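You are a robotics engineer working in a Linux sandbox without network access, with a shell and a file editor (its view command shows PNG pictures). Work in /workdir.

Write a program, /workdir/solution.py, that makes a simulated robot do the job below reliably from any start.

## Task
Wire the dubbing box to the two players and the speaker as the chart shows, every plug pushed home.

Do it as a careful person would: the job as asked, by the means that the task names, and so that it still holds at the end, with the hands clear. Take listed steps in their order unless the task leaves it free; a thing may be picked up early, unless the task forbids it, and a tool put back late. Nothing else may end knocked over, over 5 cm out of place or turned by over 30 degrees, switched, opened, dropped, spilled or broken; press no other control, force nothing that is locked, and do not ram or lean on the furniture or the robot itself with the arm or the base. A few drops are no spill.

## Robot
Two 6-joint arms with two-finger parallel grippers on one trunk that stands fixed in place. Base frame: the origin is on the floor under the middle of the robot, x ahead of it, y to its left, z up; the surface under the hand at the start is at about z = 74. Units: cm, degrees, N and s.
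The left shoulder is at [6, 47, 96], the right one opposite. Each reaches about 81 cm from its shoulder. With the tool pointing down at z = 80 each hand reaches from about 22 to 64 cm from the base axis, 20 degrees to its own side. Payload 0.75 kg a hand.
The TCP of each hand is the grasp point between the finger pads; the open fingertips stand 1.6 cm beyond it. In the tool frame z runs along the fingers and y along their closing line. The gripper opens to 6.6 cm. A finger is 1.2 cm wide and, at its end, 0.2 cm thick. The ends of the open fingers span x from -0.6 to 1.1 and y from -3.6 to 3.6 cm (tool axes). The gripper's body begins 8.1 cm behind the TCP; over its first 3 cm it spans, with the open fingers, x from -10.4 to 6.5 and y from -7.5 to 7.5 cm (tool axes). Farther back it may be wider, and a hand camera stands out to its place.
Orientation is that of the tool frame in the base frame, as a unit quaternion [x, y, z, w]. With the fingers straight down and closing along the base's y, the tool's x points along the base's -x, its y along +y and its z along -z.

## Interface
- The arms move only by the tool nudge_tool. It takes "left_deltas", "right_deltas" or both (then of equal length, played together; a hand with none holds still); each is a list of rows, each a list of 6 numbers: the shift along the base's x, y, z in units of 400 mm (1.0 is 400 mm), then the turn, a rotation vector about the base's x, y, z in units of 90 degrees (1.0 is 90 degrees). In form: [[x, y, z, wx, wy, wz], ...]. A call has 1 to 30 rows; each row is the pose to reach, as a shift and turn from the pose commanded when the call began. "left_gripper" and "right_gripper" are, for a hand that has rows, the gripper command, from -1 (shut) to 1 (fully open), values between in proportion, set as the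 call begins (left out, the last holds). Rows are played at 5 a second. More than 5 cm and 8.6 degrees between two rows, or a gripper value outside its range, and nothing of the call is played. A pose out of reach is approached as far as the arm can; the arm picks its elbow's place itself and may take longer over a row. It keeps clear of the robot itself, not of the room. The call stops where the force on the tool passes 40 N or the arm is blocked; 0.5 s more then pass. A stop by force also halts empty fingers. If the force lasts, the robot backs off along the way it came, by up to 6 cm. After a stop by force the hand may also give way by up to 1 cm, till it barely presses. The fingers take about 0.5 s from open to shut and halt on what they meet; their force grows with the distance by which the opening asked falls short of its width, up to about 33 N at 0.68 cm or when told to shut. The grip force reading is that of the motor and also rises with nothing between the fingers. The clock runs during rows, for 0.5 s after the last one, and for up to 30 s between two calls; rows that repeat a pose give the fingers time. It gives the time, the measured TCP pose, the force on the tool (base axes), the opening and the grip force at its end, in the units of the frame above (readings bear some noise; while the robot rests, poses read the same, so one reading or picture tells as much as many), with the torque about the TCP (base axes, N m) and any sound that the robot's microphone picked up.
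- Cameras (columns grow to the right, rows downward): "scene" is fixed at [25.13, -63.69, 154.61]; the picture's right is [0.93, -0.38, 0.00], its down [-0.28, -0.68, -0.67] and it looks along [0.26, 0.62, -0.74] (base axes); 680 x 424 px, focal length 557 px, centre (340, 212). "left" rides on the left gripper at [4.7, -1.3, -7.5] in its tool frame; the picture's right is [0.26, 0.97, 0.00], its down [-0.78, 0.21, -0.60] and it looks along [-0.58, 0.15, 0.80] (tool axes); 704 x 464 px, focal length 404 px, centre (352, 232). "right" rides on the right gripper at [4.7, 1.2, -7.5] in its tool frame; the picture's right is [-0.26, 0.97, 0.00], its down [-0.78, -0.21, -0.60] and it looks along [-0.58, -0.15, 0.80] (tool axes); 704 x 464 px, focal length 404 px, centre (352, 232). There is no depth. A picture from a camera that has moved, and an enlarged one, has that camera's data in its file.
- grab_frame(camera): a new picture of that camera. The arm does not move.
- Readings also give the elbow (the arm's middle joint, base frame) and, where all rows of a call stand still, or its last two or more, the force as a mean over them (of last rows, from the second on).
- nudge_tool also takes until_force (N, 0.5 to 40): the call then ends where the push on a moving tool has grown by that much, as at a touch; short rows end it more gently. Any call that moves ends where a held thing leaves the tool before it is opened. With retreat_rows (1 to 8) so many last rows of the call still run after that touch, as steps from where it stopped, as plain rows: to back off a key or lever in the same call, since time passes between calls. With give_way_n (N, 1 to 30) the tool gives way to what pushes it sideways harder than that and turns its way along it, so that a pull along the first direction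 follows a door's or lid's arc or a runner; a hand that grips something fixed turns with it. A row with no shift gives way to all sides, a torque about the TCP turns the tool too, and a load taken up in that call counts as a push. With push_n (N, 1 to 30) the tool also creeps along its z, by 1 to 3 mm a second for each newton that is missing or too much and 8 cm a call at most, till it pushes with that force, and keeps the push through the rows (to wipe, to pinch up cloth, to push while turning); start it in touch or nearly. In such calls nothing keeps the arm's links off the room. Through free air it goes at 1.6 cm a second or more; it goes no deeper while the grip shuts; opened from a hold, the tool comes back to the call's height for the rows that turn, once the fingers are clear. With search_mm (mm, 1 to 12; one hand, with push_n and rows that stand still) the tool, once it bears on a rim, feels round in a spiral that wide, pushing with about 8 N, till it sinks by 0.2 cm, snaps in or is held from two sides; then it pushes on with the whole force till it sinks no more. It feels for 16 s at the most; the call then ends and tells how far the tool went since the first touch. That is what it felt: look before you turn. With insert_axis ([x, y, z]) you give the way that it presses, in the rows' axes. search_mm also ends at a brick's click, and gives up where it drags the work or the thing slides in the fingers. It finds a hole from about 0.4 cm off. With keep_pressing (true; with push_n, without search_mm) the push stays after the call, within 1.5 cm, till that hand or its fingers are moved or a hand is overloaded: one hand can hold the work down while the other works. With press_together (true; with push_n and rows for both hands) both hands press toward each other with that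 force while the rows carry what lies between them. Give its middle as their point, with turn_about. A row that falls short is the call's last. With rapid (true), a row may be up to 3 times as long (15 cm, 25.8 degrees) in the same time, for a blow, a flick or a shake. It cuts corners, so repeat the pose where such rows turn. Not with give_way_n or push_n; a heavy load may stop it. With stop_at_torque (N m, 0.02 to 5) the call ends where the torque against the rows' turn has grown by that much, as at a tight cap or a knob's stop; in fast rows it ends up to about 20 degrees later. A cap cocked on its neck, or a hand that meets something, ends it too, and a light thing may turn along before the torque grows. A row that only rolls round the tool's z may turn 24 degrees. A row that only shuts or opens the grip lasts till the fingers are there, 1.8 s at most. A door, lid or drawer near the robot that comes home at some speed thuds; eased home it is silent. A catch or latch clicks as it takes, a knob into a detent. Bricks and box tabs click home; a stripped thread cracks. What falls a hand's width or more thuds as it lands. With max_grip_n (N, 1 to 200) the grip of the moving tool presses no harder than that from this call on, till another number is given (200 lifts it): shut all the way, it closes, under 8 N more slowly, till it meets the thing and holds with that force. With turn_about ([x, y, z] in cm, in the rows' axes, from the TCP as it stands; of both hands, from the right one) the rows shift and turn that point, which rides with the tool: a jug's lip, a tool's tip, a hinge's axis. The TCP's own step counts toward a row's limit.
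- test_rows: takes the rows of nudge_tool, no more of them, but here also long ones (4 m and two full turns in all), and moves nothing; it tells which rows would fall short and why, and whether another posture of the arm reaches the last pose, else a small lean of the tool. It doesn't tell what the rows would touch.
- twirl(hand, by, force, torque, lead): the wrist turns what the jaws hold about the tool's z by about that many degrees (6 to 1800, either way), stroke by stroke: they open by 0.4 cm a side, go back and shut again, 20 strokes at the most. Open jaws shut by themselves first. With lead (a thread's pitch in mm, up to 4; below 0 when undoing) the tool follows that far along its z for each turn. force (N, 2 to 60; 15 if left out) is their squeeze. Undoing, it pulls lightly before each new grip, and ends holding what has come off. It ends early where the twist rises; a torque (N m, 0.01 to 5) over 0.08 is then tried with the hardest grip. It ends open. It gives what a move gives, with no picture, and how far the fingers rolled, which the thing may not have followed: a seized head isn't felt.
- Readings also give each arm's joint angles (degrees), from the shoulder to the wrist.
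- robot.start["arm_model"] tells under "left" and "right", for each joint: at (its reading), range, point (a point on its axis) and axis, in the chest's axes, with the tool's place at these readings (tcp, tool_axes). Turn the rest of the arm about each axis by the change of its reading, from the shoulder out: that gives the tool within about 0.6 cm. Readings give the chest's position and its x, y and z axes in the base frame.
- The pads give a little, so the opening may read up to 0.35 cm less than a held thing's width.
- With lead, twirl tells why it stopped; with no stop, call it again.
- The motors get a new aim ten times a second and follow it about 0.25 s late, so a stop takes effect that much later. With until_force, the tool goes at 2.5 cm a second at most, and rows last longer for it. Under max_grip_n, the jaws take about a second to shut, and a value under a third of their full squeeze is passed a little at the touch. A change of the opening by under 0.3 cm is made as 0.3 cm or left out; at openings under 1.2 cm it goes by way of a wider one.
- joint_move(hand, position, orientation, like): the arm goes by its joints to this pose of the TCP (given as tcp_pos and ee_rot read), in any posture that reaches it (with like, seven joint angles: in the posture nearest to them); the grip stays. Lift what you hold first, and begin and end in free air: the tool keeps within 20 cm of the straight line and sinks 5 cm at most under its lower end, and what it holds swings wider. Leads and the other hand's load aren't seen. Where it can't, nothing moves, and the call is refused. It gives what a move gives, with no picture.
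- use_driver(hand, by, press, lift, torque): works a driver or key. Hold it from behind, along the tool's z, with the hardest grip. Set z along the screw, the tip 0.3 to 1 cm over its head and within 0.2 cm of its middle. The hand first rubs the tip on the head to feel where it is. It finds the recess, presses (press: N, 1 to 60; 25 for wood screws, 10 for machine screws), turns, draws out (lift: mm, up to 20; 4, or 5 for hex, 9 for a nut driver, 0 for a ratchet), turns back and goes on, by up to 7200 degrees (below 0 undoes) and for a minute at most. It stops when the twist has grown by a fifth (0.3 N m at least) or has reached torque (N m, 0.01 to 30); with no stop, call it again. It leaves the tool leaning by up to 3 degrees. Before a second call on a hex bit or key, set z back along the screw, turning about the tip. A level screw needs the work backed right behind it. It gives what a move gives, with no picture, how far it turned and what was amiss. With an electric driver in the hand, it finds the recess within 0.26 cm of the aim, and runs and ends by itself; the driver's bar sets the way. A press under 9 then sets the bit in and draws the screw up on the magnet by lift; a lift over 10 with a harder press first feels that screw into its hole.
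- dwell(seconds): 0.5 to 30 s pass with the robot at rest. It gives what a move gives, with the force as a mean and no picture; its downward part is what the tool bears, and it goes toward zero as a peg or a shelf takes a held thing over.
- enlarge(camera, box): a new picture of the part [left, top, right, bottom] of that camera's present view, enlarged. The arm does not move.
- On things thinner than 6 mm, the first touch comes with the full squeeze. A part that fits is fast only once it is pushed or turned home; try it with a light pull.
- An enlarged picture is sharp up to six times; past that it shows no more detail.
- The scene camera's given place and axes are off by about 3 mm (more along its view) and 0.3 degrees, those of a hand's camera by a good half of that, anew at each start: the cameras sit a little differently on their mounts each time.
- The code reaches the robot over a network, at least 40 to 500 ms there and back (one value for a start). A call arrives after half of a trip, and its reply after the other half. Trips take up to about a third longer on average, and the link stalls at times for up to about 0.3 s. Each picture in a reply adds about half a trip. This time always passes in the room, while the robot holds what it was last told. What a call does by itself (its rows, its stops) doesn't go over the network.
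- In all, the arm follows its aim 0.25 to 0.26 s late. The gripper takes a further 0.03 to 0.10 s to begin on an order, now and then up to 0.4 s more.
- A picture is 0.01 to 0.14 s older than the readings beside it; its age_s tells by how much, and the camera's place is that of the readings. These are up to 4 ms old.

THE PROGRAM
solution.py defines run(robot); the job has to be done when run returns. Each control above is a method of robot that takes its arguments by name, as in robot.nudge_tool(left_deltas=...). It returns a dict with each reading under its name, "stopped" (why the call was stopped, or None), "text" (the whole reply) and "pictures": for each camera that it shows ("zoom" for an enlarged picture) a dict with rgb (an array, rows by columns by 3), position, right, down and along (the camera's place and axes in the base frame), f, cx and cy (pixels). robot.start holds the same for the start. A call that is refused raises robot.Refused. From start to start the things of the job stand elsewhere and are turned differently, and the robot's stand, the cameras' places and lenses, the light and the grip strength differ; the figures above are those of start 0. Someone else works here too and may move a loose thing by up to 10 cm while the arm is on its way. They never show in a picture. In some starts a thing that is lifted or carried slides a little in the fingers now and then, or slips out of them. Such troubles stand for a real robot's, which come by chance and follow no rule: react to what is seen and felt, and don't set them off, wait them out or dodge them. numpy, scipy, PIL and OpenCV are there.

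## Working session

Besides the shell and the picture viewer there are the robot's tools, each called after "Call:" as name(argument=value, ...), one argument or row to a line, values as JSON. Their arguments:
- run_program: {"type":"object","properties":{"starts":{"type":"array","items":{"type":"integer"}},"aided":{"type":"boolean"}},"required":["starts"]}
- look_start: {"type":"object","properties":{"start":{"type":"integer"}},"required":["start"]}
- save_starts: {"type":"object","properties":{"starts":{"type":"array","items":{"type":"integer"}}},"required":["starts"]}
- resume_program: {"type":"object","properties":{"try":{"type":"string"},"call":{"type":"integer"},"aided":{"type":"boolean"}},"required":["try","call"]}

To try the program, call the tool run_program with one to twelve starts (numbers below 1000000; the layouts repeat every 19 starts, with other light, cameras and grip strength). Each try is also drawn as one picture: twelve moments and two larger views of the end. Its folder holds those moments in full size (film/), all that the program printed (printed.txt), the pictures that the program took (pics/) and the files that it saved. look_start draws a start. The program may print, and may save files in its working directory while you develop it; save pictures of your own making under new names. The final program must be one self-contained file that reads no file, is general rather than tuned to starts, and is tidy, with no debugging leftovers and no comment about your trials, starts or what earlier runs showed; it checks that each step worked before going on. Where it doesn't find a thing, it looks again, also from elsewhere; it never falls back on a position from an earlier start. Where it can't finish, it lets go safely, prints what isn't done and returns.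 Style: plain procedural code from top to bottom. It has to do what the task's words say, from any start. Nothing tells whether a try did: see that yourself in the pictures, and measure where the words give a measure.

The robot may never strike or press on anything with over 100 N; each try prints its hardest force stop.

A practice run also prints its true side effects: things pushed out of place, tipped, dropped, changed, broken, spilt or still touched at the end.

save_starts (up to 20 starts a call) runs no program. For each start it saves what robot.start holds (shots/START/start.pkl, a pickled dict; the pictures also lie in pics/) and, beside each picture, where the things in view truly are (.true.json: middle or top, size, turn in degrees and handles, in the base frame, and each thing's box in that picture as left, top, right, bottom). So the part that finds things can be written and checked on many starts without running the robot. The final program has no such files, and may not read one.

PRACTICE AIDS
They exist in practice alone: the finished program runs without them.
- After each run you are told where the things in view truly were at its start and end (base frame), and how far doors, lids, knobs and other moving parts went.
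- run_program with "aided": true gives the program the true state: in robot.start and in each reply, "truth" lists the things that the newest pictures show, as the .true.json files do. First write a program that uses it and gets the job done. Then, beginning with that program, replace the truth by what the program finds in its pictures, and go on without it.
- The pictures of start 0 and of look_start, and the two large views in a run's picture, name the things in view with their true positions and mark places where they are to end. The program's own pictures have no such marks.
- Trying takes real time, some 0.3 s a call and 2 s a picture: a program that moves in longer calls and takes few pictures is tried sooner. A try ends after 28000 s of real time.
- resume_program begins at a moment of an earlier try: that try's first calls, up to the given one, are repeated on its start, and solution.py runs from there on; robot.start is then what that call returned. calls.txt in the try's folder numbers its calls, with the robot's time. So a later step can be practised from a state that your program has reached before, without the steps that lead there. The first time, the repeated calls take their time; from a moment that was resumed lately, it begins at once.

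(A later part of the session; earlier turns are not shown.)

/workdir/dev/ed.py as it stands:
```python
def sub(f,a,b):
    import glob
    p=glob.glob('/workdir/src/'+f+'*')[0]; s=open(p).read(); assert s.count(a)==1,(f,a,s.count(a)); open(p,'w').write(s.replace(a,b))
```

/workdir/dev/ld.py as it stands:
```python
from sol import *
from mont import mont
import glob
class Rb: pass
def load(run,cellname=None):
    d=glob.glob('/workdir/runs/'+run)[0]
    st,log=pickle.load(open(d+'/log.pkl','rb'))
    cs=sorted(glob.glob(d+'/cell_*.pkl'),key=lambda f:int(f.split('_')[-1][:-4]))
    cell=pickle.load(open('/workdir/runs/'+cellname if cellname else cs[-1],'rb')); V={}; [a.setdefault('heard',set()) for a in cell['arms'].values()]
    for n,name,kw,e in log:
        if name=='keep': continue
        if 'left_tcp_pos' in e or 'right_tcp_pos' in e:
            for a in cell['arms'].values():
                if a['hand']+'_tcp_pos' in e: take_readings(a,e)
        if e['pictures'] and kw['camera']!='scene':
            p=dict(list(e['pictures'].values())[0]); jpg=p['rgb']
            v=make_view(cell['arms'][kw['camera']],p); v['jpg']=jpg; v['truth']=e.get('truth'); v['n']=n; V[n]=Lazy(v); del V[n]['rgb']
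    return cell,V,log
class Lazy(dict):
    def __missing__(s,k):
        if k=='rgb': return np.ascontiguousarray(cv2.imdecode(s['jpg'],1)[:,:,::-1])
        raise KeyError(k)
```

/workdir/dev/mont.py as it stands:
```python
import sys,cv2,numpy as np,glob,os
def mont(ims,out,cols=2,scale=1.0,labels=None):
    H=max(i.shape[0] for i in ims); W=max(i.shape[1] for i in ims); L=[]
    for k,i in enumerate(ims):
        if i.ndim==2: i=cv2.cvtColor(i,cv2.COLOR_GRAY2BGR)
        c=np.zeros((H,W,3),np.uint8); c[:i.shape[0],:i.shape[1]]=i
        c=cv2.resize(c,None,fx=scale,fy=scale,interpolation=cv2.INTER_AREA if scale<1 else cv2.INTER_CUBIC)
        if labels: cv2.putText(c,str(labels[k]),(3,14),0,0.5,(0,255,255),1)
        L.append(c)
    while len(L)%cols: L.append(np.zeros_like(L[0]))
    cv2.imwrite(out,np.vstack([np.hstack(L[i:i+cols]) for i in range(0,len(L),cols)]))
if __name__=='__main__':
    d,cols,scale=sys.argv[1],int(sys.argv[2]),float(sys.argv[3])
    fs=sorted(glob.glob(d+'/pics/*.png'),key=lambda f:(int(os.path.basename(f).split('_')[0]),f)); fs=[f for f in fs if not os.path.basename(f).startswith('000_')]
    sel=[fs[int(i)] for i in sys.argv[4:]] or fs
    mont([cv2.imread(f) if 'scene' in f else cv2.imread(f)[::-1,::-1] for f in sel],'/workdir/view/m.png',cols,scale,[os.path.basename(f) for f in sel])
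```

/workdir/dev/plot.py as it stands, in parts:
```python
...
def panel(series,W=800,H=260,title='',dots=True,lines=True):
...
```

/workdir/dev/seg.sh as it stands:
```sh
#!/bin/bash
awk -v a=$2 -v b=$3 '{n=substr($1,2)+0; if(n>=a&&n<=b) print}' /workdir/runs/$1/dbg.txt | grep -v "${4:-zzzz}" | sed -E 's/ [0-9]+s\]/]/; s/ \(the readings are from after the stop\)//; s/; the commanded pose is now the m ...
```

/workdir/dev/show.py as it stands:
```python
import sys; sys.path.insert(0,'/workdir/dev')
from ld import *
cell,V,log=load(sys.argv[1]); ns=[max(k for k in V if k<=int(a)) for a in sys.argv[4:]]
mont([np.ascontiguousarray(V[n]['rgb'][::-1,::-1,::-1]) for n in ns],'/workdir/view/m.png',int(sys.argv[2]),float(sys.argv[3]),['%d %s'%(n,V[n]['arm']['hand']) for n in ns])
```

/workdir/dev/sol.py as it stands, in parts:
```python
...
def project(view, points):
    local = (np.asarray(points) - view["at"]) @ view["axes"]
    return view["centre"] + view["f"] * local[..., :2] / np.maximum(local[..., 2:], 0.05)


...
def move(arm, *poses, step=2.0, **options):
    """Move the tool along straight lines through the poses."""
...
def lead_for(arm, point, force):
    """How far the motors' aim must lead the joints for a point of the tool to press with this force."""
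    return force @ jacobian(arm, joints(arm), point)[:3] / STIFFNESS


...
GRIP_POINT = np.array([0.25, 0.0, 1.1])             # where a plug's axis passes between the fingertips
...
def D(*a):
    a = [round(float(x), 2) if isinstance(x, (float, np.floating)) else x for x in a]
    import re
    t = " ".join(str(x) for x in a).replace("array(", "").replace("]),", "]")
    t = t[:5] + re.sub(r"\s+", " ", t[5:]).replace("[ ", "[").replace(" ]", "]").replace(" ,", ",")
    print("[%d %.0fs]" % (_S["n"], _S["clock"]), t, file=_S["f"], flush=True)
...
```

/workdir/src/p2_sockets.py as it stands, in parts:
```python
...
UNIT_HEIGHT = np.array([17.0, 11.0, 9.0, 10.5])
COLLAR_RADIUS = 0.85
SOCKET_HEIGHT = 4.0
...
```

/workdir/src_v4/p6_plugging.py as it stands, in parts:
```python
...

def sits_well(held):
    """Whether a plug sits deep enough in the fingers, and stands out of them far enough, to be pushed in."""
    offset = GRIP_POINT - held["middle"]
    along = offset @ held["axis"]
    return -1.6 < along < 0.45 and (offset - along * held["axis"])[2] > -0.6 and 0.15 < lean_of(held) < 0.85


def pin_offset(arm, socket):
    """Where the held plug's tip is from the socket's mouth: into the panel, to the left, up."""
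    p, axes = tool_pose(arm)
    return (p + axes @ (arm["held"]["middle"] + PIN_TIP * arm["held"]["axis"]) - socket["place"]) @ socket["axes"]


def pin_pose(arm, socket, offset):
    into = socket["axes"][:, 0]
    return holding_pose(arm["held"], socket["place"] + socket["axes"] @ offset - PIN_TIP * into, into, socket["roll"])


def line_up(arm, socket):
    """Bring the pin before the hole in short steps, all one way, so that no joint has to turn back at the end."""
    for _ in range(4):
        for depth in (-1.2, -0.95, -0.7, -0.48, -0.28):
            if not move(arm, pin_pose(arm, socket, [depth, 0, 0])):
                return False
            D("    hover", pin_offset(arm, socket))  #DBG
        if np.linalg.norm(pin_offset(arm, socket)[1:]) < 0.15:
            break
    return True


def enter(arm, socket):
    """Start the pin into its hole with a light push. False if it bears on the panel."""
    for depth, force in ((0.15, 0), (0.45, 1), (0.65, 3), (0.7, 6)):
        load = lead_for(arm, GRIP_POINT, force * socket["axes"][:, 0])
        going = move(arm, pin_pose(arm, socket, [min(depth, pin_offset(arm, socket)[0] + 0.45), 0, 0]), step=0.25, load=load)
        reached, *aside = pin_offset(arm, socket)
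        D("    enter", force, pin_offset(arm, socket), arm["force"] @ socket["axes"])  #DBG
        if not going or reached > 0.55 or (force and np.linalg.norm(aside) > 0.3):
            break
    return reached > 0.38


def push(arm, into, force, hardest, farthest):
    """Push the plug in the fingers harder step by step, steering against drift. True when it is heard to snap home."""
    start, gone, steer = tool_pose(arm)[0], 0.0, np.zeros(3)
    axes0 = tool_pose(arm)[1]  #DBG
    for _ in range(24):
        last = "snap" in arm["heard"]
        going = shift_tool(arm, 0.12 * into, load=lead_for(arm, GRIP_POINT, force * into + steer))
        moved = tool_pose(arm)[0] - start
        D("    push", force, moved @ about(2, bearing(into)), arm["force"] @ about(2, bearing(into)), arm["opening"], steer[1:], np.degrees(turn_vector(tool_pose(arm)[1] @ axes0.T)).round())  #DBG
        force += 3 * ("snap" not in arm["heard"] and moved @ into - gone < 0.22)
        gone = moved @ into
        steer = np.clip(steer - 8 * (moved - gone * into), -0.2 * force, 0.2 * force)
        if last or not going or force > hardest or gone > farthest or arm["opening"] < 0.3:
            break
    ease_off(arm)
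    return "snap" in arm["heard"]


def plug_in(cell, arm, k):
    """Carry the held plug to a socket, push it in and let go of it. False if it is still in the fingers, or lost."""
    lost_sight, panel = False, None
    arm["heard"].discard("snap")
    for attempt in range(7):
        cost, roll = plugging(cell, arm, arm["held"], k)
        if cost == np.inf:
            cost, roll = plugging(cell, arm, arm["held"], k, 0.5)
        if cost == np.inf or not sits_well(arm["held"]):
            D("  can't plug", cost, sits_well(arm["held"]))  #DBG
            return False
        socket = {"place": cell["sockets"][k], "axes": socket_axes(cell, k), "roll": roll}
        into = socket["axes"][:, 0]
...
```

```bash
cd /workdir && W=150 dev/seg.sh 024_start196 240 384 | grep -v "hover\|push \|enter [013]" | head -60
```

```text
[242]     enter 6 [0.81 0.01 -0.02] [-4.2 1.68 -4.9]
[245]    !! right ['heard: snap'] [58.68 -42.4 79.93]
[247]   HOME right yellow 9 1 True [1.34 0.04 -0.02]
[251]  found white 1 [([33.2, -35.7, 75.1] 88, 1.0), ([29.2, -35.6, 75.1] 87, 1.0), ([32.9, -37.5, 75.] -108, 0.61)] 
[253]   close 0.0 [([33.24, -35.81, 75.05] 87, 0.98), ([29.3, -35.67, 75.01] 88, 0.87)] 
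[253]  PLAN white right direct port 2 [25. 0. 0.] 1.53
[253]   clutter [0. 0. 0. 0.]
[255]   pick refit [0.01 0.05 -0.13] h 0.43 pitch -0.01 1.0 1.0
[257]   down [-0.02 0.13 -0.05] 0.06 [-6.5 -2.2 7.6]
[260]   held [-0.22 0.01 1.4] lean 24.7 skew -0.01 match 0.72 open 1.16
[260]   stray [0. 0. 0. 0. 0.]
[260]   carry [33. -37. 129.] [41. -17. 129.] [54. -16. 81.]
[265]   held [-0.16 0. 1.31] lean 21.94 skew -0.01 match 0.92 open 1.16
[266]   collar port 2 [-0.05 0.28 -0.56] 0.31 roll 0.0 cost 0.21 [36. 57. 63. -21. 41. 49.]
[268]   UNIT 2 moved [-1.84 0.42] -4.31
[270]   held [-0.18 0. 1.34] lean 21.94 skew -0.0 match 0.92 open 1.16
[271]   collar port 2 [-0.02 0.01 0.08] 1.0 roll 0.0 cost 0.37 [38. 57. 63. -20. 45. 54.]
[280]     enter 6 [0.32 0. 0.13] [-0.09 6.01 -5.1]
[284]   held [-0.14 0.01 1.29] lean 23.06 skew -0.0 match 0.92 open 1.16
[285]   collar port 2 [-0.07 0. 0.08] 0.59 roll 0.0 cost 0.32 [37. 57. 64. -21. 44. 53.]
[297]   held [-0.13 0.01 1.27] lean 23.19 skew -0.0 match 0.92 open 1.16
[298]   collar port 2 [-0.05 -0.01 0.11] 0.56 roll 0.0 cost 0.43 [37. 56. 65. -22. 42. 54.]
[307]     enter 6 [0.29 0.04 -0.1] [-6.97 -0.76 -6.1]
[311]   held [-0.13 0.01 1.22] lean 19.81 skew -0.0 match 0.96 open 1.16
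[312]   collar port 2 [-0. -0.02 0.06] 1.0 roll 0.0 cost 0.47 [38. 57. 63. -22. 44. 55.]
[323]   held [-0.16 0.01 1.31] lean 21.0 skew -0.0 match 0.96 open 1.16
[324]   collar port 2 [0.01 -0. 0.06] 1.0 roll 0.0 cost 0.88 [37. 59. 59. -17. 48. 51.]
[338]     enter 6 [-0.12 0.13 -0.22] [-5.8 2.83 3.9]
[342]   held [-0.16 0.01 1.27] lean 17.96 skew -0.01 match 1.0 open 1.16
[343]   collar port 2 [-0.06 0.01 0.1] 0.62 roll 0.0 cost 0.42 [37. 57. 63. -19. 45. 52.]
[352]     enter 6 [0.7 -0. -0.09] [-4.17 0.93 -6.4]
[362]   UNIT 2 moved [0.26 -0.02 0.] 0.0
[362]   HOME right white 4 6 False [1.96 0.31 -0.04]
[366]   UNIT 2 moved [0.42 0.22] -2.09
[366]   inspect port 2 False empty [7] gap 0.38 match 1.0 rim 0.98 [-0.63 -0.04 0.27] [1. 0.03 0.01]
[368]   above 0.38 1.0 0.97 0.0 0.0
[370]   down [0.26 -0.09 0.03] -0.14 [-9.6 -7.1 3.9]
[371]   sleeve r [0.17 0.01 0.07] 0.49 0.38
[375]    !! right ['heard: snap'] [56.09 -16.07 79.3]
[378]   pressed True 0.49
[382]  found white 1 [([38.8, -19.8, 75.3] -33, 1.0)] 
[384]   close 0.0 [([38.89, -19.75, 75.13] -34, 0.98)] 
[384]  PLAN white right direct tape LEFT [37. 0. 0.] 3.14
[384]   clutter [0. 0. 0. 0.]
```

```bash
cd /workdir && sed -i 's/^COLLAR_RADIUS = 0.85/TABLE_CORNER = np.array([-35.0, 59.0])              # the near left one, from the middle of the ports\nCOLLAR_RADIUS = 0.85/' src/p2_sockets.py; W=150 dev/seg.sh 024_start196 270 362 | awk '/hover/{h=$0;next} {if(h)print h; h=""; print}' | grep -v "held\|collar"; python3 dev/show.py 024_start196 3 0.65 266 268 271
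```

```text
[276]     hover [-0.31 0.03 -0.09]
[277]     enter 0 [-0.13 0.14 -0.09] [-12.91 -9.47 2.8]
[278]     enter 1 [-0.12 0.14 -0.1] [-18.88 -11.56 7.6]
[279]     enter 3 [-0.11 0.15 -0.1] [-13.08 -5.37 6.2]
[280]     enter 6 [0.32 0. 0.13] [-0.09 6.01 -5.1]
[290]     hover [-0.4 0.05 0.01]
[291]     enter 0 [-0.39 0.19 -0.21] [-10.4 -4.99 4.1]
[292]     enter 1 [-0.4 0.21 -0.2] [-8.29 -3.55 -3.1]
[293]     enter 3 [-0.39 0.22 -0.21] [-12.16 -4.11 -2.5]
[303]     hover [-0.18 -0.01 0.02]
[304]     enter 0 [-0.1 0.03 -0.03] [-16.33 -10.69 5.3]
[305]     enter 1 [-0.07 0.07 -0.12] [-18.74 -10.65 7.4]
[306]     enter 3 [-0.08 0.07 -0.24] [-21.48 -11.63 7.6]
[307]     enter 6 [0.29 0.04 -0.1] [-6.97 -0.76 -6.1]
[317]     hover [-0.39 0.08 -0.04]
[318]     enter 0 [-0.41 0.19 -0.17] [-16.01 -9.57 3.9]
[319]     enter 1 [-0.4 0.25 -0.21] [-10.34 -4.29 3.1]
[334]     hover [-0.27 -0.04 -0.04]
[335]     enter 0 [-0.18 0.04 -0.09] [-13.52 -9.31 4.4]
[336]     enter 1 [-0.13 0.12 -0.08] [-13.68 -8.31 7.2]
[337]     enter 3 [-0.13 0.12 -0.09] [-16.55 -9. 6.7]
[338]     enter 6 [-0.12 0.13 -0.22] [-5.8 2.83 3.9]
[348]     hover [-0.38 0.04 -0.07]
[349]     enter 0 [0.02 -0.05 -0.03] [-11.16 -8.55 1.9]
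[350]     enter 1 [0.13 -0.02 -0.15] [-20.33 -12.46 6.]
[351]     enter 3 [0.46 0. -0.15] [-16.91 -9.63 4.5]
[352]     enter 6 [0.7 -0. -0.09] [-4.17 0.93 -6.4]
[353]     push 5.0 [0.11 -0.01 -0.01] [-19.81 -11.22 3.3] 1.16 [0. 0.] [-0. 0. -0.]
[354]     push 8.0 [0.2 0.01 -0.01] [-22.87 -10.42 4.] 1.16 [0.1 0.07] [-0. 0. 0.]
[355]     push 11.0 [0.29 0.02 -0.02] [-28.26 -12.18 4.8] 1.16 [-0.02 0.14] [-1. 0. 0.]
[356]     push 14.0 [0.56 0.08 0.04] [-20.46 -2.85 3.] 1.16 [-0.19 0.27] [-1. 0. 1.]
[357]     push 14.0 [0.77 0.17 0.06] [-28.19 -8.67 2.4] 1.16 [-0.84 -0.01] [-1. 0. 1.]
[358]     push 17.0 [1.19 0.24 0.03] [-27.57 -4.42 2.6] 1.16 [-2.18 -0.47] [-2. -0. 2.]
[359]     push 17.0 [1.22 0.26 0.01] [-35.58 -9.05 5.8] 1.16 [-3.4 -0.71] [-2. -0. 2.]
[360]     push 20.0 [1.28 0.28 0.02] [-32.37 -4.63 4.9] 1.16 [-4. -0.8] [-2. 0. 2.]
[362]   UNIT 2 moved [0.26 -0.02 0.] 0.0
[362]   HOME right white 4 6 False [1.96 0.31 -0.04]
```

View /workdir/view/m.png

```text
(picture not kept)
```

```bash
cd /workdir; cat > dev/ent.py <<'EOF'
import re,glob,sys,numpy as np
num=lambda s:[float(x) for x in re.findall(r'-?\d+\.?\d*',s)]
tot=0;bad=0
for f in sorted(glob.glob('/workdir/runs/%s*/dbg.txt'%sys.argv[1])):
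    at=[]
    for l in open(f):
        if 'PLAN' in l: hand=l.split()[4][0]
        m=re.search(r'^\[(\d+).*collar (\w+ \w+)',l)
        if m: at.append({'n':m[1],'k':m[2],'e':[],'h':None,'hand':hand})
        m=re.search(r'hover (\[.*?\])',l)
        if m: at[-1]['h']=num(m[1])
        m=re.search(r'enter \d+ (\[.*?\])',l)
        if m: at[-1]['e'].append(num(m[1]))
        if 'HOME' in l: at[-1]['ok']=1
    for a in at:
        if a['e']:
            tot+=1
            if 'ok' not in a:
                bad+=1
                if len(sys.argv)>2: print(f[23:26],a['n'],a['hand'],a['k'][:7],'h',a['h'],'d',[e[0] for e in a['e']],'end',a['e'][-1][1:])
print(tot,bad)
EOF
python3 dev/ent.py 024 v
```

```text
190 60 r port 1 h [-0.36, 0.09, 0.02] d [0.0, 0.16] end [0.11, -0.33]
190 72 r port 1 h [-0.34, 0.04, -0.1] d [-0.24, -0.23, -0.23, -0.22] end [0.06, -0.11]
190 233 r video V h [-0.33, 0.06, -0.06] d [0.07, 0.09] end [-0.17, -0.47]
190 245 r video V h [-0.34, 0.01, -0.04] d [0.08, 0.17, 0.2, 0.19] end [0.05, -0.17]
190 298 r port 2 h [-0.25, 0.04, 0.01] d [-0.13, -0.12, -0.12, -0.09] end [0.07, -0.08]
190 439 r video L h [-0.27, 0.03, -0.1] d [0.14, 0.19, 0.2, 0.22] end [-0.01, -0.14]
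190 453 r video L h [-0.28, -0.0, -0.11] d [0.01, 0.05, 0.02, 0.04] end [-0.02, -0.14]
191 130 l tape RI h [-0.29, -0.05, -0.06] d [0.09, 0.12] end [-0.08, -0.07]
191 147 l tape RI h [-0.23, 0.01, -0.1] d [-0.08, -0.07, -0.02, 0.33] end [-0.07, -0.02]
191 161 l tape RI h [-0.33, -0.09, -0.02] d [-0.32, -0.36] end [-0.39, -0.12]
191 173 l tape RI h [-0.3, -0.07, -0.02] d [-0.06, -0.05, -0.05, 0.35] end [-0.1, -0.05]
191 187 l tape RI h [-0.35, -0.02, -0.08] d [-0.34, -0.34, -0.3] end [-0.25, -0.23]
191 200 l tape RI h [-0.38, -0.09, 0.03] d [-0.1, -0.12] end [-0.27, -0.22]
191 394 l tape LE h [-0.31, -0.0, 0.03] d [-0.08, -0.07, -0.02, 0.03] end [-0.15, -0.06]
192 103 r port 1 h [-0.37, -0.09, -0.07] d [-0.13, -0.12] end [0.04, -0.41]
192 193 r port 6 h [-0.31, 0.11, -0.07] d [-0.06, -0.05, -0.04, 0.36] end [0.07, -0.1]
192 212 r port 6 h [-0.34, -0.05, -0.1] d [-0.33, -0.32, -0.33, -0.32] end [-0.04, -0.28]
192 226 r port 6 h [-0.44, -0.0, -0.14] d [-0.12, -0.11, -0.12] end [-0.01, -0.39]
192 239 r port 6 h [-0.23, -0.0, 0.1] d [0.04, 0.04] end [0.08, -0.36]
192 285 r video V h [-0.26, -0.05, -0.02] d [0.07, 0.08] end [0.05, -0.42]
192 376 r port 2 h [-0.43, -0.12, -0.08] d [-0.2, -0.18] end [0.02, -0.35]
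192 393 r port 2 h [-0.32, 0.11, -0.02] d [0.03, 0.04] end [0.02, -0.38]
192 623 r port 4 h [-0.27, 0.01, -0.04] d [0.01, 0.03, 0.03, 0.04] end [0.09, -0.13]
192 637 r port 4 h [-0.36, -0.02, -0.14] d [-0.01, 0.0, -0.01, 0.02] end [0.12, -0.13]
192 738 r port 3 h [-0.39, -0.02, -0.1] d [0.0, 0.01, 0.01, 0.06] end [0.06, -0.17]
192 752 r port 3 h [-0.26, 0.1, -0.01] d [-0.07, -0.05, -0.09] end [0.13, -0.39]
194 104 r tape RI h [-0.31, 0.05, -0.05] d [0.01, 0.03, 0.03] end [0.14, -0.27]
194 458 r video L h [-0.24, -0.06, -0.04] d [0.12, 0.14, 0.15, 0.14] end [0.02, -0.18]
194 472 r video L h [-0.31, -0.03, -0.15] d [0.02, 0.05, 0.06, 0.06] end [0.03, -0.18]
194 549 r port 4 h [-0.32, 0.04, -0.06] d [-0.01, 0.0, 0.04, 0.06] end [0.07, -0.23]
194 563 r port 4 h [-0.35, 0.08, -0.02] d [0.02, 0.04, 0.06, 0.06] end [0.02, -0.13]
194 577 r port 4 h [-0.3, 0.06, -0.08] d [-0.04, -0.02, -0.01, -0.0] end [0.12, -0.22]
195 340 r port 5 h [-0.23, 0.01, -0.09] d [0.05, 0.13, 0.16, 0.19] end [-0.04, -0.13]
195 513 r video R h [-0.18, 0.01, 0.03] d [0.03, 0.04] end [-0.02, -0.34]
195 564 l speaker h [-0.17, -0.12, -0.02] d [0.06, 0.09, 0.13, 0.13] end [0.0, -0.15]
195 578 l speaker h [-0.35, 0.05, -0.09] d [-0.06, -0.04, -0.04, -0.05] end [-0.03, -0.23]
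196 92 r tape RI h [-0.3, -0.11, -0.07] d [0.04, 0.09, 0.35, 0.36] end [0.09, -0.22]
196 106 r tape RI h [-0.26, 0.08, -0.09] d [-0.27, -0.26] end [0.3, -0.29]
196 171 r port 6 h [-0.26, 0.05, -0.07] d [-0.0, -0.0] end [0.09, -0.3]
196 216 r video V h [-0.24, 0.13, -0.07] d [0.08, 0.13] end [-0.03, -0.37]
196 271 r port 2 h [-0.31, 0.03, -0.09] d [-0.13, -0.12, -0.11, 0.32] end [0.0, 0.13]
196 285 r port 2 h [-0.4, 0.05, 0.01] d [-0.39, -0.4, -0.39] end [0.22, -0.21]
196 298 r port 2 h [-0.18, -0.01, 0.02] d [-0.1, -0.07, -0.08, 0.29] end [0.04, -0.1]
196 312 r port 2 h [-0.39, 0.08, -0.04] d [-0.41, -0.4] end [0.25, -0.21]
196 324 r port 2 h [-0.27, -0.04, -0.04] d [-0.18, -0.13, -0.13, -0.12] end [0.13, -0.22]
196 396 r tape LE h [-0.35, 0.04, -0.09] d [-0.21, -0.22] end [0.3, -0.31]
196 465 r port 5 h [-0.24, 0.03, 0.04] d [0.07, 0.08, 0.09, 0.14] end [0.03, -0.15]
196 674 l speaker h [-0.24, -0.1, 0.01] d [-0.0, -0.02] end [-0.27, -0.14]
198 103 r tape RI h [-0.33, 0.01, -0.12] d [0.01, 0.05, 0.1, 0.09] end [0.14, -0.06]
198 236 r port 2 h [-0.33, -0.04, -0.03] d [-0.15, -0.15, -0.14, 0.35] end [0.09, 0.01]
198 250 r port 2 h [-0.39, 0.04, -0.13] d [-0.37, -0.39, -0.38, -0.38] end [0.18, -0.17]
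198 264 r port 2 h [-0.37, 0.06, -0.02] d [-0.14, -0.12, -0.11, -0.08] end [0.07, -0.04]
198 460 r port 4 h [-0.3, 0.0, -0.02] d [-0.02, 0.01, 0.02, 0.03] end [0.01, -0.11]
198 479 r port 4 h [-0.38, -0.0, -0.0] d [-0.01, 0.01, -0.05, -0.05] end [-0.13, -0.2]
198 595 l speaker h [-0.19, -0.07, 0.05] d [0.11, 0.16, 0.17, 0.21] end [0.03, -0.21]
199 266 r port 2 h [-0.41, -0.01, -0.11] d [-0.14, -0.12, -0.11, -0.07] end [0.05, -0.34]
199 472 r port 4 h [-0.35, 0.03, -0.02] d [-0.08, -0.07] end [-0.07, -0.33]
200 112 r tape RI h [-0.2, -0.09, -0.06] d [0.02, 0.04, 0.05, 0.05] end [0.09, -0.11]
200 213 r port 6 h [-0.26, 0.09, -0.11] d [0.14, 0.16, 0.17, 0.17] end [0.08, -0.25]
200 448 r port 4 h [-0.23, -0.02, 0.05] d [0.07, 0.09, 0.1, 0.11] end [0.01, -0.09]
200 619 r port 3 h [-0.28, 0.01, -0.05] d [0.13, 0.14, 0.15, 0.17] end [0.09, -0.13]
201 197 r video V h [-0.25, -0.07, -0.1] d [0.14, 0.18, 0.21, 0.22] end [-0.01, -0.16]
201 229 r video V h [-0.23, 0.03, -0.06] d [0.11, 0.16, 0.17, 0.17] end [0.04, -0.25]
201 243 r video V h [-0.23, -0.04, -0.11] d [0.02, 0.03, 0.03, 0.04] end [-0.05, -0.18]
201 257 r video V h [-0.37, 0.07, -0.09] d [-0.01, 0.02, 0.03, 0.02] end [-0.02, -0.18]
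201 271 r video V h [-0.27, -0.0, -0.11] d [0.03, 0.05, 0.07, 0.06] end [-0.03, -0.15]
201 285 r video V h [-0.35, 0.03, 0.01] d [0.03, 0.05, 0.06, 0.06] end [-0.03, -0.17]
201 299 r video V h [-0.38, -0.09, -0.05] d [0.01, 0.02, 0.02, 0.03] end [-0.01, -0.14]
201 318 r video V h [-0.4, -0.03, -0.12] d [0.01, 0.09, 0.1, 0.1] end [-0.05, -0.21]
201 425 l tape LE h [-0.22, 0.09, -0.08] d [-0.06, -0.04] end [-0.12, -0.34]
203 457 r port 4 h [-0.29, -0.04, -0.11] d [0.02, 0.04, 0.02, 0.08] end [0.06, -0.12]
203 552 l speaker h [-0.33, 0.08, -0.09] d [0.1, 0.18, 0.18, 0.19] end [-0.05, -0.21]
203 566 l speaker h [-0.28, 0.02, -0.06] d [-0.04, -0.03, -0.02, 0.09] end [-0.01, -0.14]
208 151 l tape RI h [-0.26, -0.02, -0.02] d [0.09, 0.1, 0.12, 0.13] end [-0.1, -0.19]
208 176 l tape RI h [-0.35, -0.01, 0.01] d [0.0, 0.02, 0.04, 0.05] end [-0.07, -0.12]
208 190 l tape RI h [-0.24, -0.01, -0.03] d [0.02, 0.04, 0.06] end [-0.13, -0.32]
208 203 l tape RI h [-0.22, -0.07, -0.03] d [-0.11, -0.12] end [-0.42, -0.13]
208 368 r port 2 h [-0.37, 0.04, -0.01] d [-0.11, -0.07, -0.06, -0.05] end [0.11, -0.07]
208 382 r port 2 h [-0.31, 0.06, -0.1] d [-0.0, 0.01, 0.02, 0.06] end [0.11, -0.13]
208 452 l tape LE h [-0.24, 0.08, -0.07] d [-0.05, -0.04, -0.04, -0.01] end [-0.08, -0.12]
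208 667 r port 4 h [-0.29, -0.04, -0.05] d [0.08, 0.12, 0.12, 0.14] end [0.06, -0.1]
208 681 r port 4 h [-0.26, -0.09, -0.05] d [-0.09, -0.06, -0.05, -0.05] end [0.03, -0.16]
224 82
```

```bash
cd /workdir && cat > dev/ent2.py <<'EOF'
import re,glob,sys,numpy as np
np.set_printoptions(precision=2,suppress=True)
num=lambda s:[float(x) for x in re.findall(r'-?\d+\.?\d*',s)]
A=[]
for f in sorted(sum([glob.glob('/workdir/runs/%s*/dbg.txt'%r) for r in sys.argv[1:]],[])):
    if '022_start105' in f or '022_start106' in f: continue
    for l in open(f):
        if 'PLAN' in l: hand=l.split()[4][0]; col=l.split()[3]; i=0
        m=re.search(r'^\[(\d+).*collar (\w+ \w+)',l)
        if m: A.append({'n':m[1],'k':m[2],'e':[],'h':None,'s':1 if hand=='l' else -1,'i':i,'col':col,'run':f[14:26]}); i+=1
        m=re.search(r'hover (\[.*?\])',l)
        if m: A[-1]['h']=num(m[1])
        m=re.search(r'enter \d+ (\[.*?\])',l)
        if m: A[-1]['e'].append(num(m[1]))
        if 'HOME' in l: A[-1]['ok']=1
A=[a for a in A if a['e']]; ok=np.array(['ok' in a for a in A]); H=np.array([a['h'] for a in A]); E=np.array([a['e'][0] for a in A]); S=np.array([a['s'] for a in A]); I=np.array([a['i'] for a in A])
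L=np.array([a['e'][-1] for a in A])
def tab(name,v,edges,m=True):
    print(name,' '.join('%.2f:%d/%d'%(lo,ok[m&(v>=lo)&(v<hi)].sum(),(m&(v>=lo)&(v<hi)).sum()) for lo,hi in zip(edges,edges[1:])))
print(len(A),ok.mean())
e=[-1,-.15,-.1,-.05,0,.05,.1,1]
tab('attempt',I,range(9))
for nm,m in (('first',I==0),('later',I>0)):
    print(nm); tab('hover z',H[:,2],e,m); tab('hover y*side',H[:,1]*S,e,m); tab('e0 z',E[:,2],e,m); tab('e0 y*side',E[:,1]*S,e,m)
    print('seated mean',(L*np.c_[S*S,S,S*S])[ok&m].mean(0),L[ok&m].std(0),'stall depth',np.percentile(L[~ok&m,0],[10,25,50,75,90]))
for c in ('red','yellow','white','blue','orange','green'):
    m=np.array([a['col']==c for a in A])&(I==0); print(c,ok[m].sum(),m.sum(),L[ok&m].mean(0),L[~ok&m,0].mean().round(2))
for r in sys.argv[1:]:
    m=np.array([a['run'].startswith(r) for a in A]); print(r,ok[m].mean().round(2))
EOF
python3 dev/ent2.py 019 022 023 024
```

```text
436 0.6857798165137615
attempt 0.00:229/299 1.00:41/72 2.00:19/32 3.00:5/13 4.00:2/8 5.00:0/6 6.00:3/6 7.00:0/0
first
hover z -1.00:0/0 -0.15:14/25 -0.10:62/87 -0.05:90/105 0.00:43/57 0.05:18/23 0.10:2/2
hover y*side -1.00:0/0 -0.15:9/15 -0.10:47/55 -0.05:66/92 0.00:65/84 0.05:33/42 0.10:9/11
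e0 z -1.00:3/17 -0.15:20/41 -0.10:70/93 -0.05:82/92 0.00:46/47 0.05:7/8 0.10:1/1
e0 y*side -1.00:3/7 -0.15:13/15 -0.10:39/60 -0.05:77/100 0.00:65/79 0.05:26/31 0.10:6/7
seated mean [ 0.65 -0.02 -0.03] [0.09 0.04 0.06] stall depth [-0.1  -0.04  0.08  0.16  0.3 ]
later
hover z -1.00:0/0 -0.15:10/19 -0.10:29/53 -0.05:17/36 0.00:9/21 0.05:5/7 0.10:0/1
hover y*side -1.00:0/0 -0.15:2/5 -0.10:6/27 -0.05:26/44 0.00:27/46 0.05:8/13 0.10:1/2
e0 z -1.00:0/15 -0.15:10/31 -0.10:17/33 -0.05:28/40 0.00:14/17 0.05:1/1 0.10:0/0
e0 y*side -1.00:0/7 -0.15:2/7 -0.10:9/25 -0.05:31/49 0.00:16/31 0.05:11/16 0.10:1/2
seated mean [ 0.61 -0.02 -0.03] [0.1  0.04 0.06] stall depth [-0.32 -0.12  0.04  0.08  0.21]
red 42 56 [ 0.64  0.03 -0.02] 0.11
yellow 41 50 [ 0.67  0.02 -0.04] 0.14
white 28 47 [ 0.59  0.05 -0.  ] -0.04
blue 40 47 [ 0.66  0.01 -0.05] 0.16
orange 39 49 [ 0.67  0.01 -0.03] 0.11
green 39 50 [ 0.63  0.01 -0.03] 0.09
019 0.75
022 0.78
023 0.52
024 0.63
```

```bash
cd /workdir && PYTHONPATH=dev python3 - <<'EOF'
from ed import *
sub('p6', '''

def sits_well(held):''', '''
# Where the pin is aimed in one attempt after another: outward and up from the hole (cm). A pin that misses slides down.
AIMS = [(0.02, 0.07), (0.03, 0.13), (0.0, 0.04), (0.09, 0.17), (-0.07, 0.1), (0.02, -0.07), (0.02, 0.25)]


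def sits_well(held):''')
sub('p6', '''def line_up(arm, socket):''', '''def line_up(arm, socket, aim):''')
sub('p6', '''pin_pose(arm, socket, [depth, 0, 0])):''', '''pin_pose(arm, socket, [depth, *aim])):''')
sub('p6', '''pin_offset(arm, socket)[1:]) < 0.15:''', '''pin_offset(arm, socket)[1:] - aim) < 0.15:''')
s = open('src/p6_plugging.py').read()
a, b = s.index('def enter('), s.index('def push(')
s = s[:a] + '''def enter(arm, socket, aim):
    """Start the pin into its hole with a light push. False if it bears on the panel."""
    reached = pin_offset(arm, socket)[0]
    for depth, force in ((0.15, 0), (0.45, 1), (0.65, 3), (0.7, 6), (0.7, 6)):
        before, load = reached, lead_for(arm, GRIP_POINT, force * socket["axes"][:, 0])
        going = move(arm, pin_pose(arm, socket, [min(depth, before + 0.45), *(aim * (force < 3))]), step=0.25, load=load)
        reached, *aside = pin_offset(arm, socket)
        D("    enter", force, pin_offset(arm, socket), arm["force"] @ socket["axes"])  #DBG
        if not going or reached > 0.55 or (force and np.linalg.norm(aside) > 0.3) or (force > 3 and reached < before + 0.15):
            break
    return reached > 0.38


''' + s[b:]
open('src/p6_plugging.py','w').write(s)
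sub('p6', '''    for attempt in range(7):''', '''    for attempt, aim in enumerate(np.array(AIMS) * [arm["side"], 1]):''')
sub('p6', '''line_up(arm, socket):
            continue
        if enter(arm, socket):''', '''line_up(arm, socket, aim):
            continue
        if enter(arm, socket, aim):''')
EOF
W=190 dev/seg.sh 024_start196 66 250 | grep -v "hover\|enter [013]\|clutter\|stray\|refit\|down\|held" | sed 's/(the readings.*one//' | head -70
```

```text
[67]     push 5.0 [0.13 -0.02 -0.01] [-19.58 -8.61 2.] 1.16 [0. 0.] [-0. -0. 0.]
[68]     push 8.0 [0.22 -0.03 0.] [-17.67 -6.83 1.5] 1.16 [0.16 0.08] [-0. 0. 0.]
[69]     push 11.0 [0.31 -0.03 0.03] [-18.36 -5.62 4.] 1.16 [0.4 0.07] [-1. 0. 1.]
[70]     push 14.0 [0.44 -0.03 -0.01] [-28.7 -10.22 3.3] 1.16 [0.66 -0.18] [-1. 0. 1.]
[71]    !! right ['heard: snap'] [58.91 -12.92 79.72]
[71]     push 17.0 [0.82 -0.01 -0.03] [-30.3 -10.31 2.2] 1.16 [0.91 -0.12] [-1. -0. 2.]
[72]     push 17.0 [0.91 0.03 -0.04] [-36.74 -14.25 4.1] 1.16 [0.98 0.09] [-1. -0. 2.]
[73]    !! right ['stopped in row 1 (right hand): FORCE at 40 N'] [58.99 -12.87 79.69]
[73]    !! limp [-3.55 0.06 -0.86 -1.71 -1.82 -0.25] [3.4 3.1 2.5] stopped in row 1 (right hand): FORCE at 40 N
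[74]   HOME right red 3 0 True [1.46 0.14 -0.02]
[78]  found red 1 [([41.8, -14.1, 74.9] -41, 1.0)] 
[80]   close 0.0 [([41.95, -14.03, 74.91] -41, 1.0)] 
[80]  PLAN red right direct tape RIGHT [25. 0. 0.] 1.68
[87]   carry [41. -13. 83.] [46. -5. 88.] [54. -5. 81.]
[92]   collar tape RIGHT [-0.08 0.11 0.16] 1.0 roll 25.0 cost 1.29 [39. 64. 52. 6. 30. 39.]
[101]     enter 6 [0.36 0.09 -0.22] [-3.1 -0.25 -5.1]
[106]   collar tape RIGHT [-0.1 0.1 0.15] 1.0 roll 25.0 cost 1.29 [39. 64. 52. 6. 30. 39.]
[118]   collar tape RIGHT [-0.04 0.12 0.14] 0.56 roll 30.0 cost 2.71 [36. 65. 52. 23. 32. 24.]
[127]     enter 6 [0.42 0.11 -0.22] [-22.26 -9.84 2.2]
[128]     push 5.0 [0.04 -0. 0.01] [-23.28 -11.23 4.8] 1.16 [0. 0.] [-0. 0. -0.]
[129]     push 8.0 [0.3 0.01 0.01] [-23.44 -8.52 3.4] 1.16 [0.01 -0.08] [-1. -0. -0.]
[130]     push 8.0 [0.33 0.03 0.] [-29.33 -14.03 6.7] 1.16 [-0.05 -0.19] [-1. 0. -0.]
[131]     push 11.0 [0.37 0.02 0.01] [-30.08 -11.12 5.6] 1.16 [-0.26 -0.22] [-1. 0. -0.]
[132]     push 14.0 [0.43 0.02 -0.01] [-35.92 -13.62 5.6] 1.16 [-0.46 -0.33] [-2. 0. 0.]
[133]    !! right ['stopped in row 3 (right hand): FORCE at 40 N'] [58.87 -5.34 79.47]
[133]    !! limp [-5.22 0.35 -0.92 -1.14 -2.09 -0.13] [2. 0.5 3.1] stopped in row 3 (right hand): FORCE at 40 N
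[133]     push 17.0 [0.56 -0.02 0.03] [2.01 0.47 3.1] 1.16 [-0.65 -0.29] [-2. 0. 0.]
[134]   HOME right red 2 2 False [0.97 0.06 -0.22]
[138]   inspect tape RIGHT False empty [] gap 0.5 match 0.98 rim 0.99 [-0.22 0.1 -0.22] [1. -0.01 0.07]
[140]   above 0.5 0.96 0.99 15.0 0.31
[143]   sleeve r [0.2 -0.08 0.09] 0.51 0.5
[145]     push 9.0 [0.02 0.05 -0.03] [-22.84 -13.21 4.5] 0.51 [0. 0.] [-0. -0. 0.]
[146]     push 12.0 [0.02 0.04 -0.05] [-14.68 -3.67 3.5] 0.51 [-0.41 0.23] [-1. -0. 1.]
[147]     push 15.0 [0.09 0.07 -0.03] [-11.62 4.14 3.1] 0.51 [-0.74 0.62] [-1. -1. 1.]
[148]     push 18.0 [0.2 0.03 -0.04] [-21.39 -2.4 4.] 0.51 [-1.34 0.83] [-1. -1. 1.]
[149]    !! right ['heard: snap'] [57.02 -5.09 78.71]
[149]     push 21.0 [0.56 -0.07 0.11] [-20.91 1.6 1.9] 0.51 [-1.56 1.12] [-2. -2. 2.]
[150]     push 21.0 [0.6 -0.06 0.12] [-17.22 3.22 2.8] 0.51 [-0.97 0.27] [-2. -3. 2.]
[152]   pressed True 0.51
[156]  found yellow 1 [([43.9, -33.7, 74.9] 83, 1.0), ([39.7, -33.3, 74.8] 86, 1.0), ([43.4, -35.4, 75.] -112, 0.62)] 
[158]   close 0.0 [([43.9, -33.7, 74.89] 82, 1.0), ([39.65, -33.32, 75.08] 90, 0.88)] 
[158]  PLAN yellow right direct port 6 [25. 0. 0.] 1.02
[165]   carry [44. -35. 113.] [46. -33. 113.] [54. -32. 81.]
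[171]   collar port 6 [-0.05 0.19 0.11] 1.0 roll 0.0 cost 0.15 [19. 46. 86. -17. 26. 32.]
[183]   collar port 6 [-0.06 0.2 0.11] 0.99 roll 0.0 cost 0.2 [19. 46. 85. -16. 27. 31.]
[192]     push 5.0 [0.14 -0.03 0.] [-11.91 -0.99 1.6] 1.13 [0. 0.] [0. -0. 0.]
[193]     push 8.0 [0.26 -0.03 0.01] [-22.03 -3.39 2.4] 1.13 [0.23 -0.] [0. 0. 0.]
[194]     push 11.0 [0.31 -0.04 0.01] [-17.52 -2.43 2.] 1.13 [0.47 -0.08] [0. 0. 1.]
[195]     push 14.0 [0.38 -0.03 -0.02] [-24.04 -3.57 2.8] 1.13 [0.79 -0.17] [0. -0. 1.]
[196]    !! right ['heard: snap'] [58.99 -32.82 79.68]
[196]     push 17.0 [0.67 -0.05 -0.02] [-23.73 -2.67 -0.5] 1.13 [1.02 -0.01] [0. -1. 1.]
[197]     push 17.0 [0.88 -0.11 -0.04] [-24.83 -2.86 4.1] 1.13 [1.39 0.13] [0. -1. 1.]
[198]   HOME right yellow 8 1 True [1.54 -0.04 -0.01]
[202]  found yellow 1 [([43.7, -32.8, 75.] -80, 0.87)] 
[204]   close 0.0 [([43.82, -32.72, 75.05] -81, 0.91)] 
[204]  PLAN yellow right direct video VIDEO [25. 0. 0.] 2.05
[211]   carry [44. -31. 89.] [45. -41. 88.] [54. -42. 81.]
[216]   collar video VIDEO [-0.12 0.13 0.14] 1.0 roll -5.0 cost 0.14 [10. 45. 91. -23. 25. 30.]
[233]   collar video VIDEO [-0.12 0.13 0.16] 1.0 roll -5.0 cost 0.19 [10. 43. 90. -21. 27. 27.]
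[242]     enter 6 [0.81 0.01 -0.02] [-4.2 1.68 -4.9]
[243]     push 5.0 [0.04 -0.02 -0.] [-16.89 -0.6 4.5] 1.19 [0. 0.] [0. 0. 0.]
[244]     push 8.0 [0.19 -0.01 0.01] [-18.37 -0.98 3.1] 1.19 [0.14 0.] [0. 0. 1.]
[245]    !! right ['heard: snap'] [58.68 -42.4 79.93]
[245]     push 11.0 [0.53 -0.03 0.03] [-21.28 -0.94 3.1] 1.19 [0.2 -0.08] [0. -0. 1.]
[246]     push 11.0 [0.56 -0.02 0.02] [-24. -0.58 7.6] 1.19 [0.41 -0.33] [0. 0. 1.]
[247]   HOME right yellow 9 1 True [1.34 0.04 -0.02]
```

```bash
cd /workdir; cat > dev/t27.py <<'EOF'
import sys; sys.path.insert(0,'/workdir/dev')
from ld import *
run=sys.argv[1]
first=sorted(glob.glob('/workdir/runs/'+run+'/cell_*.pkl'),key=lambda f:int(f.split('_')[-1][:-4]))[0].split('runs/')[1]
cell,V,log=load(run,first); ims=[];ns=[]
for n in map(int,sys.argv[2:]):
    v=V[max(k for k in V if k<=n)]; im=np.ascontiguousarray(v['rgb'][:,:,::-1]); ns.append(str(v['n']))
    for p in project(v,cell['sockets']):
        if abs(p).max()<2000: cv2.circle(im,(int(p[0]),int(p[1])),4,(255,0,255),-1)
    ims.append(np.ascontiguousarray(im[::-1,::-1]))
mont(ims,'/workdir/view/m.png',3,.65,ns)
EOF
python3 dev/t27.py 024_start196 202 204 210 215 251 268
```

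```text
(no output)
```

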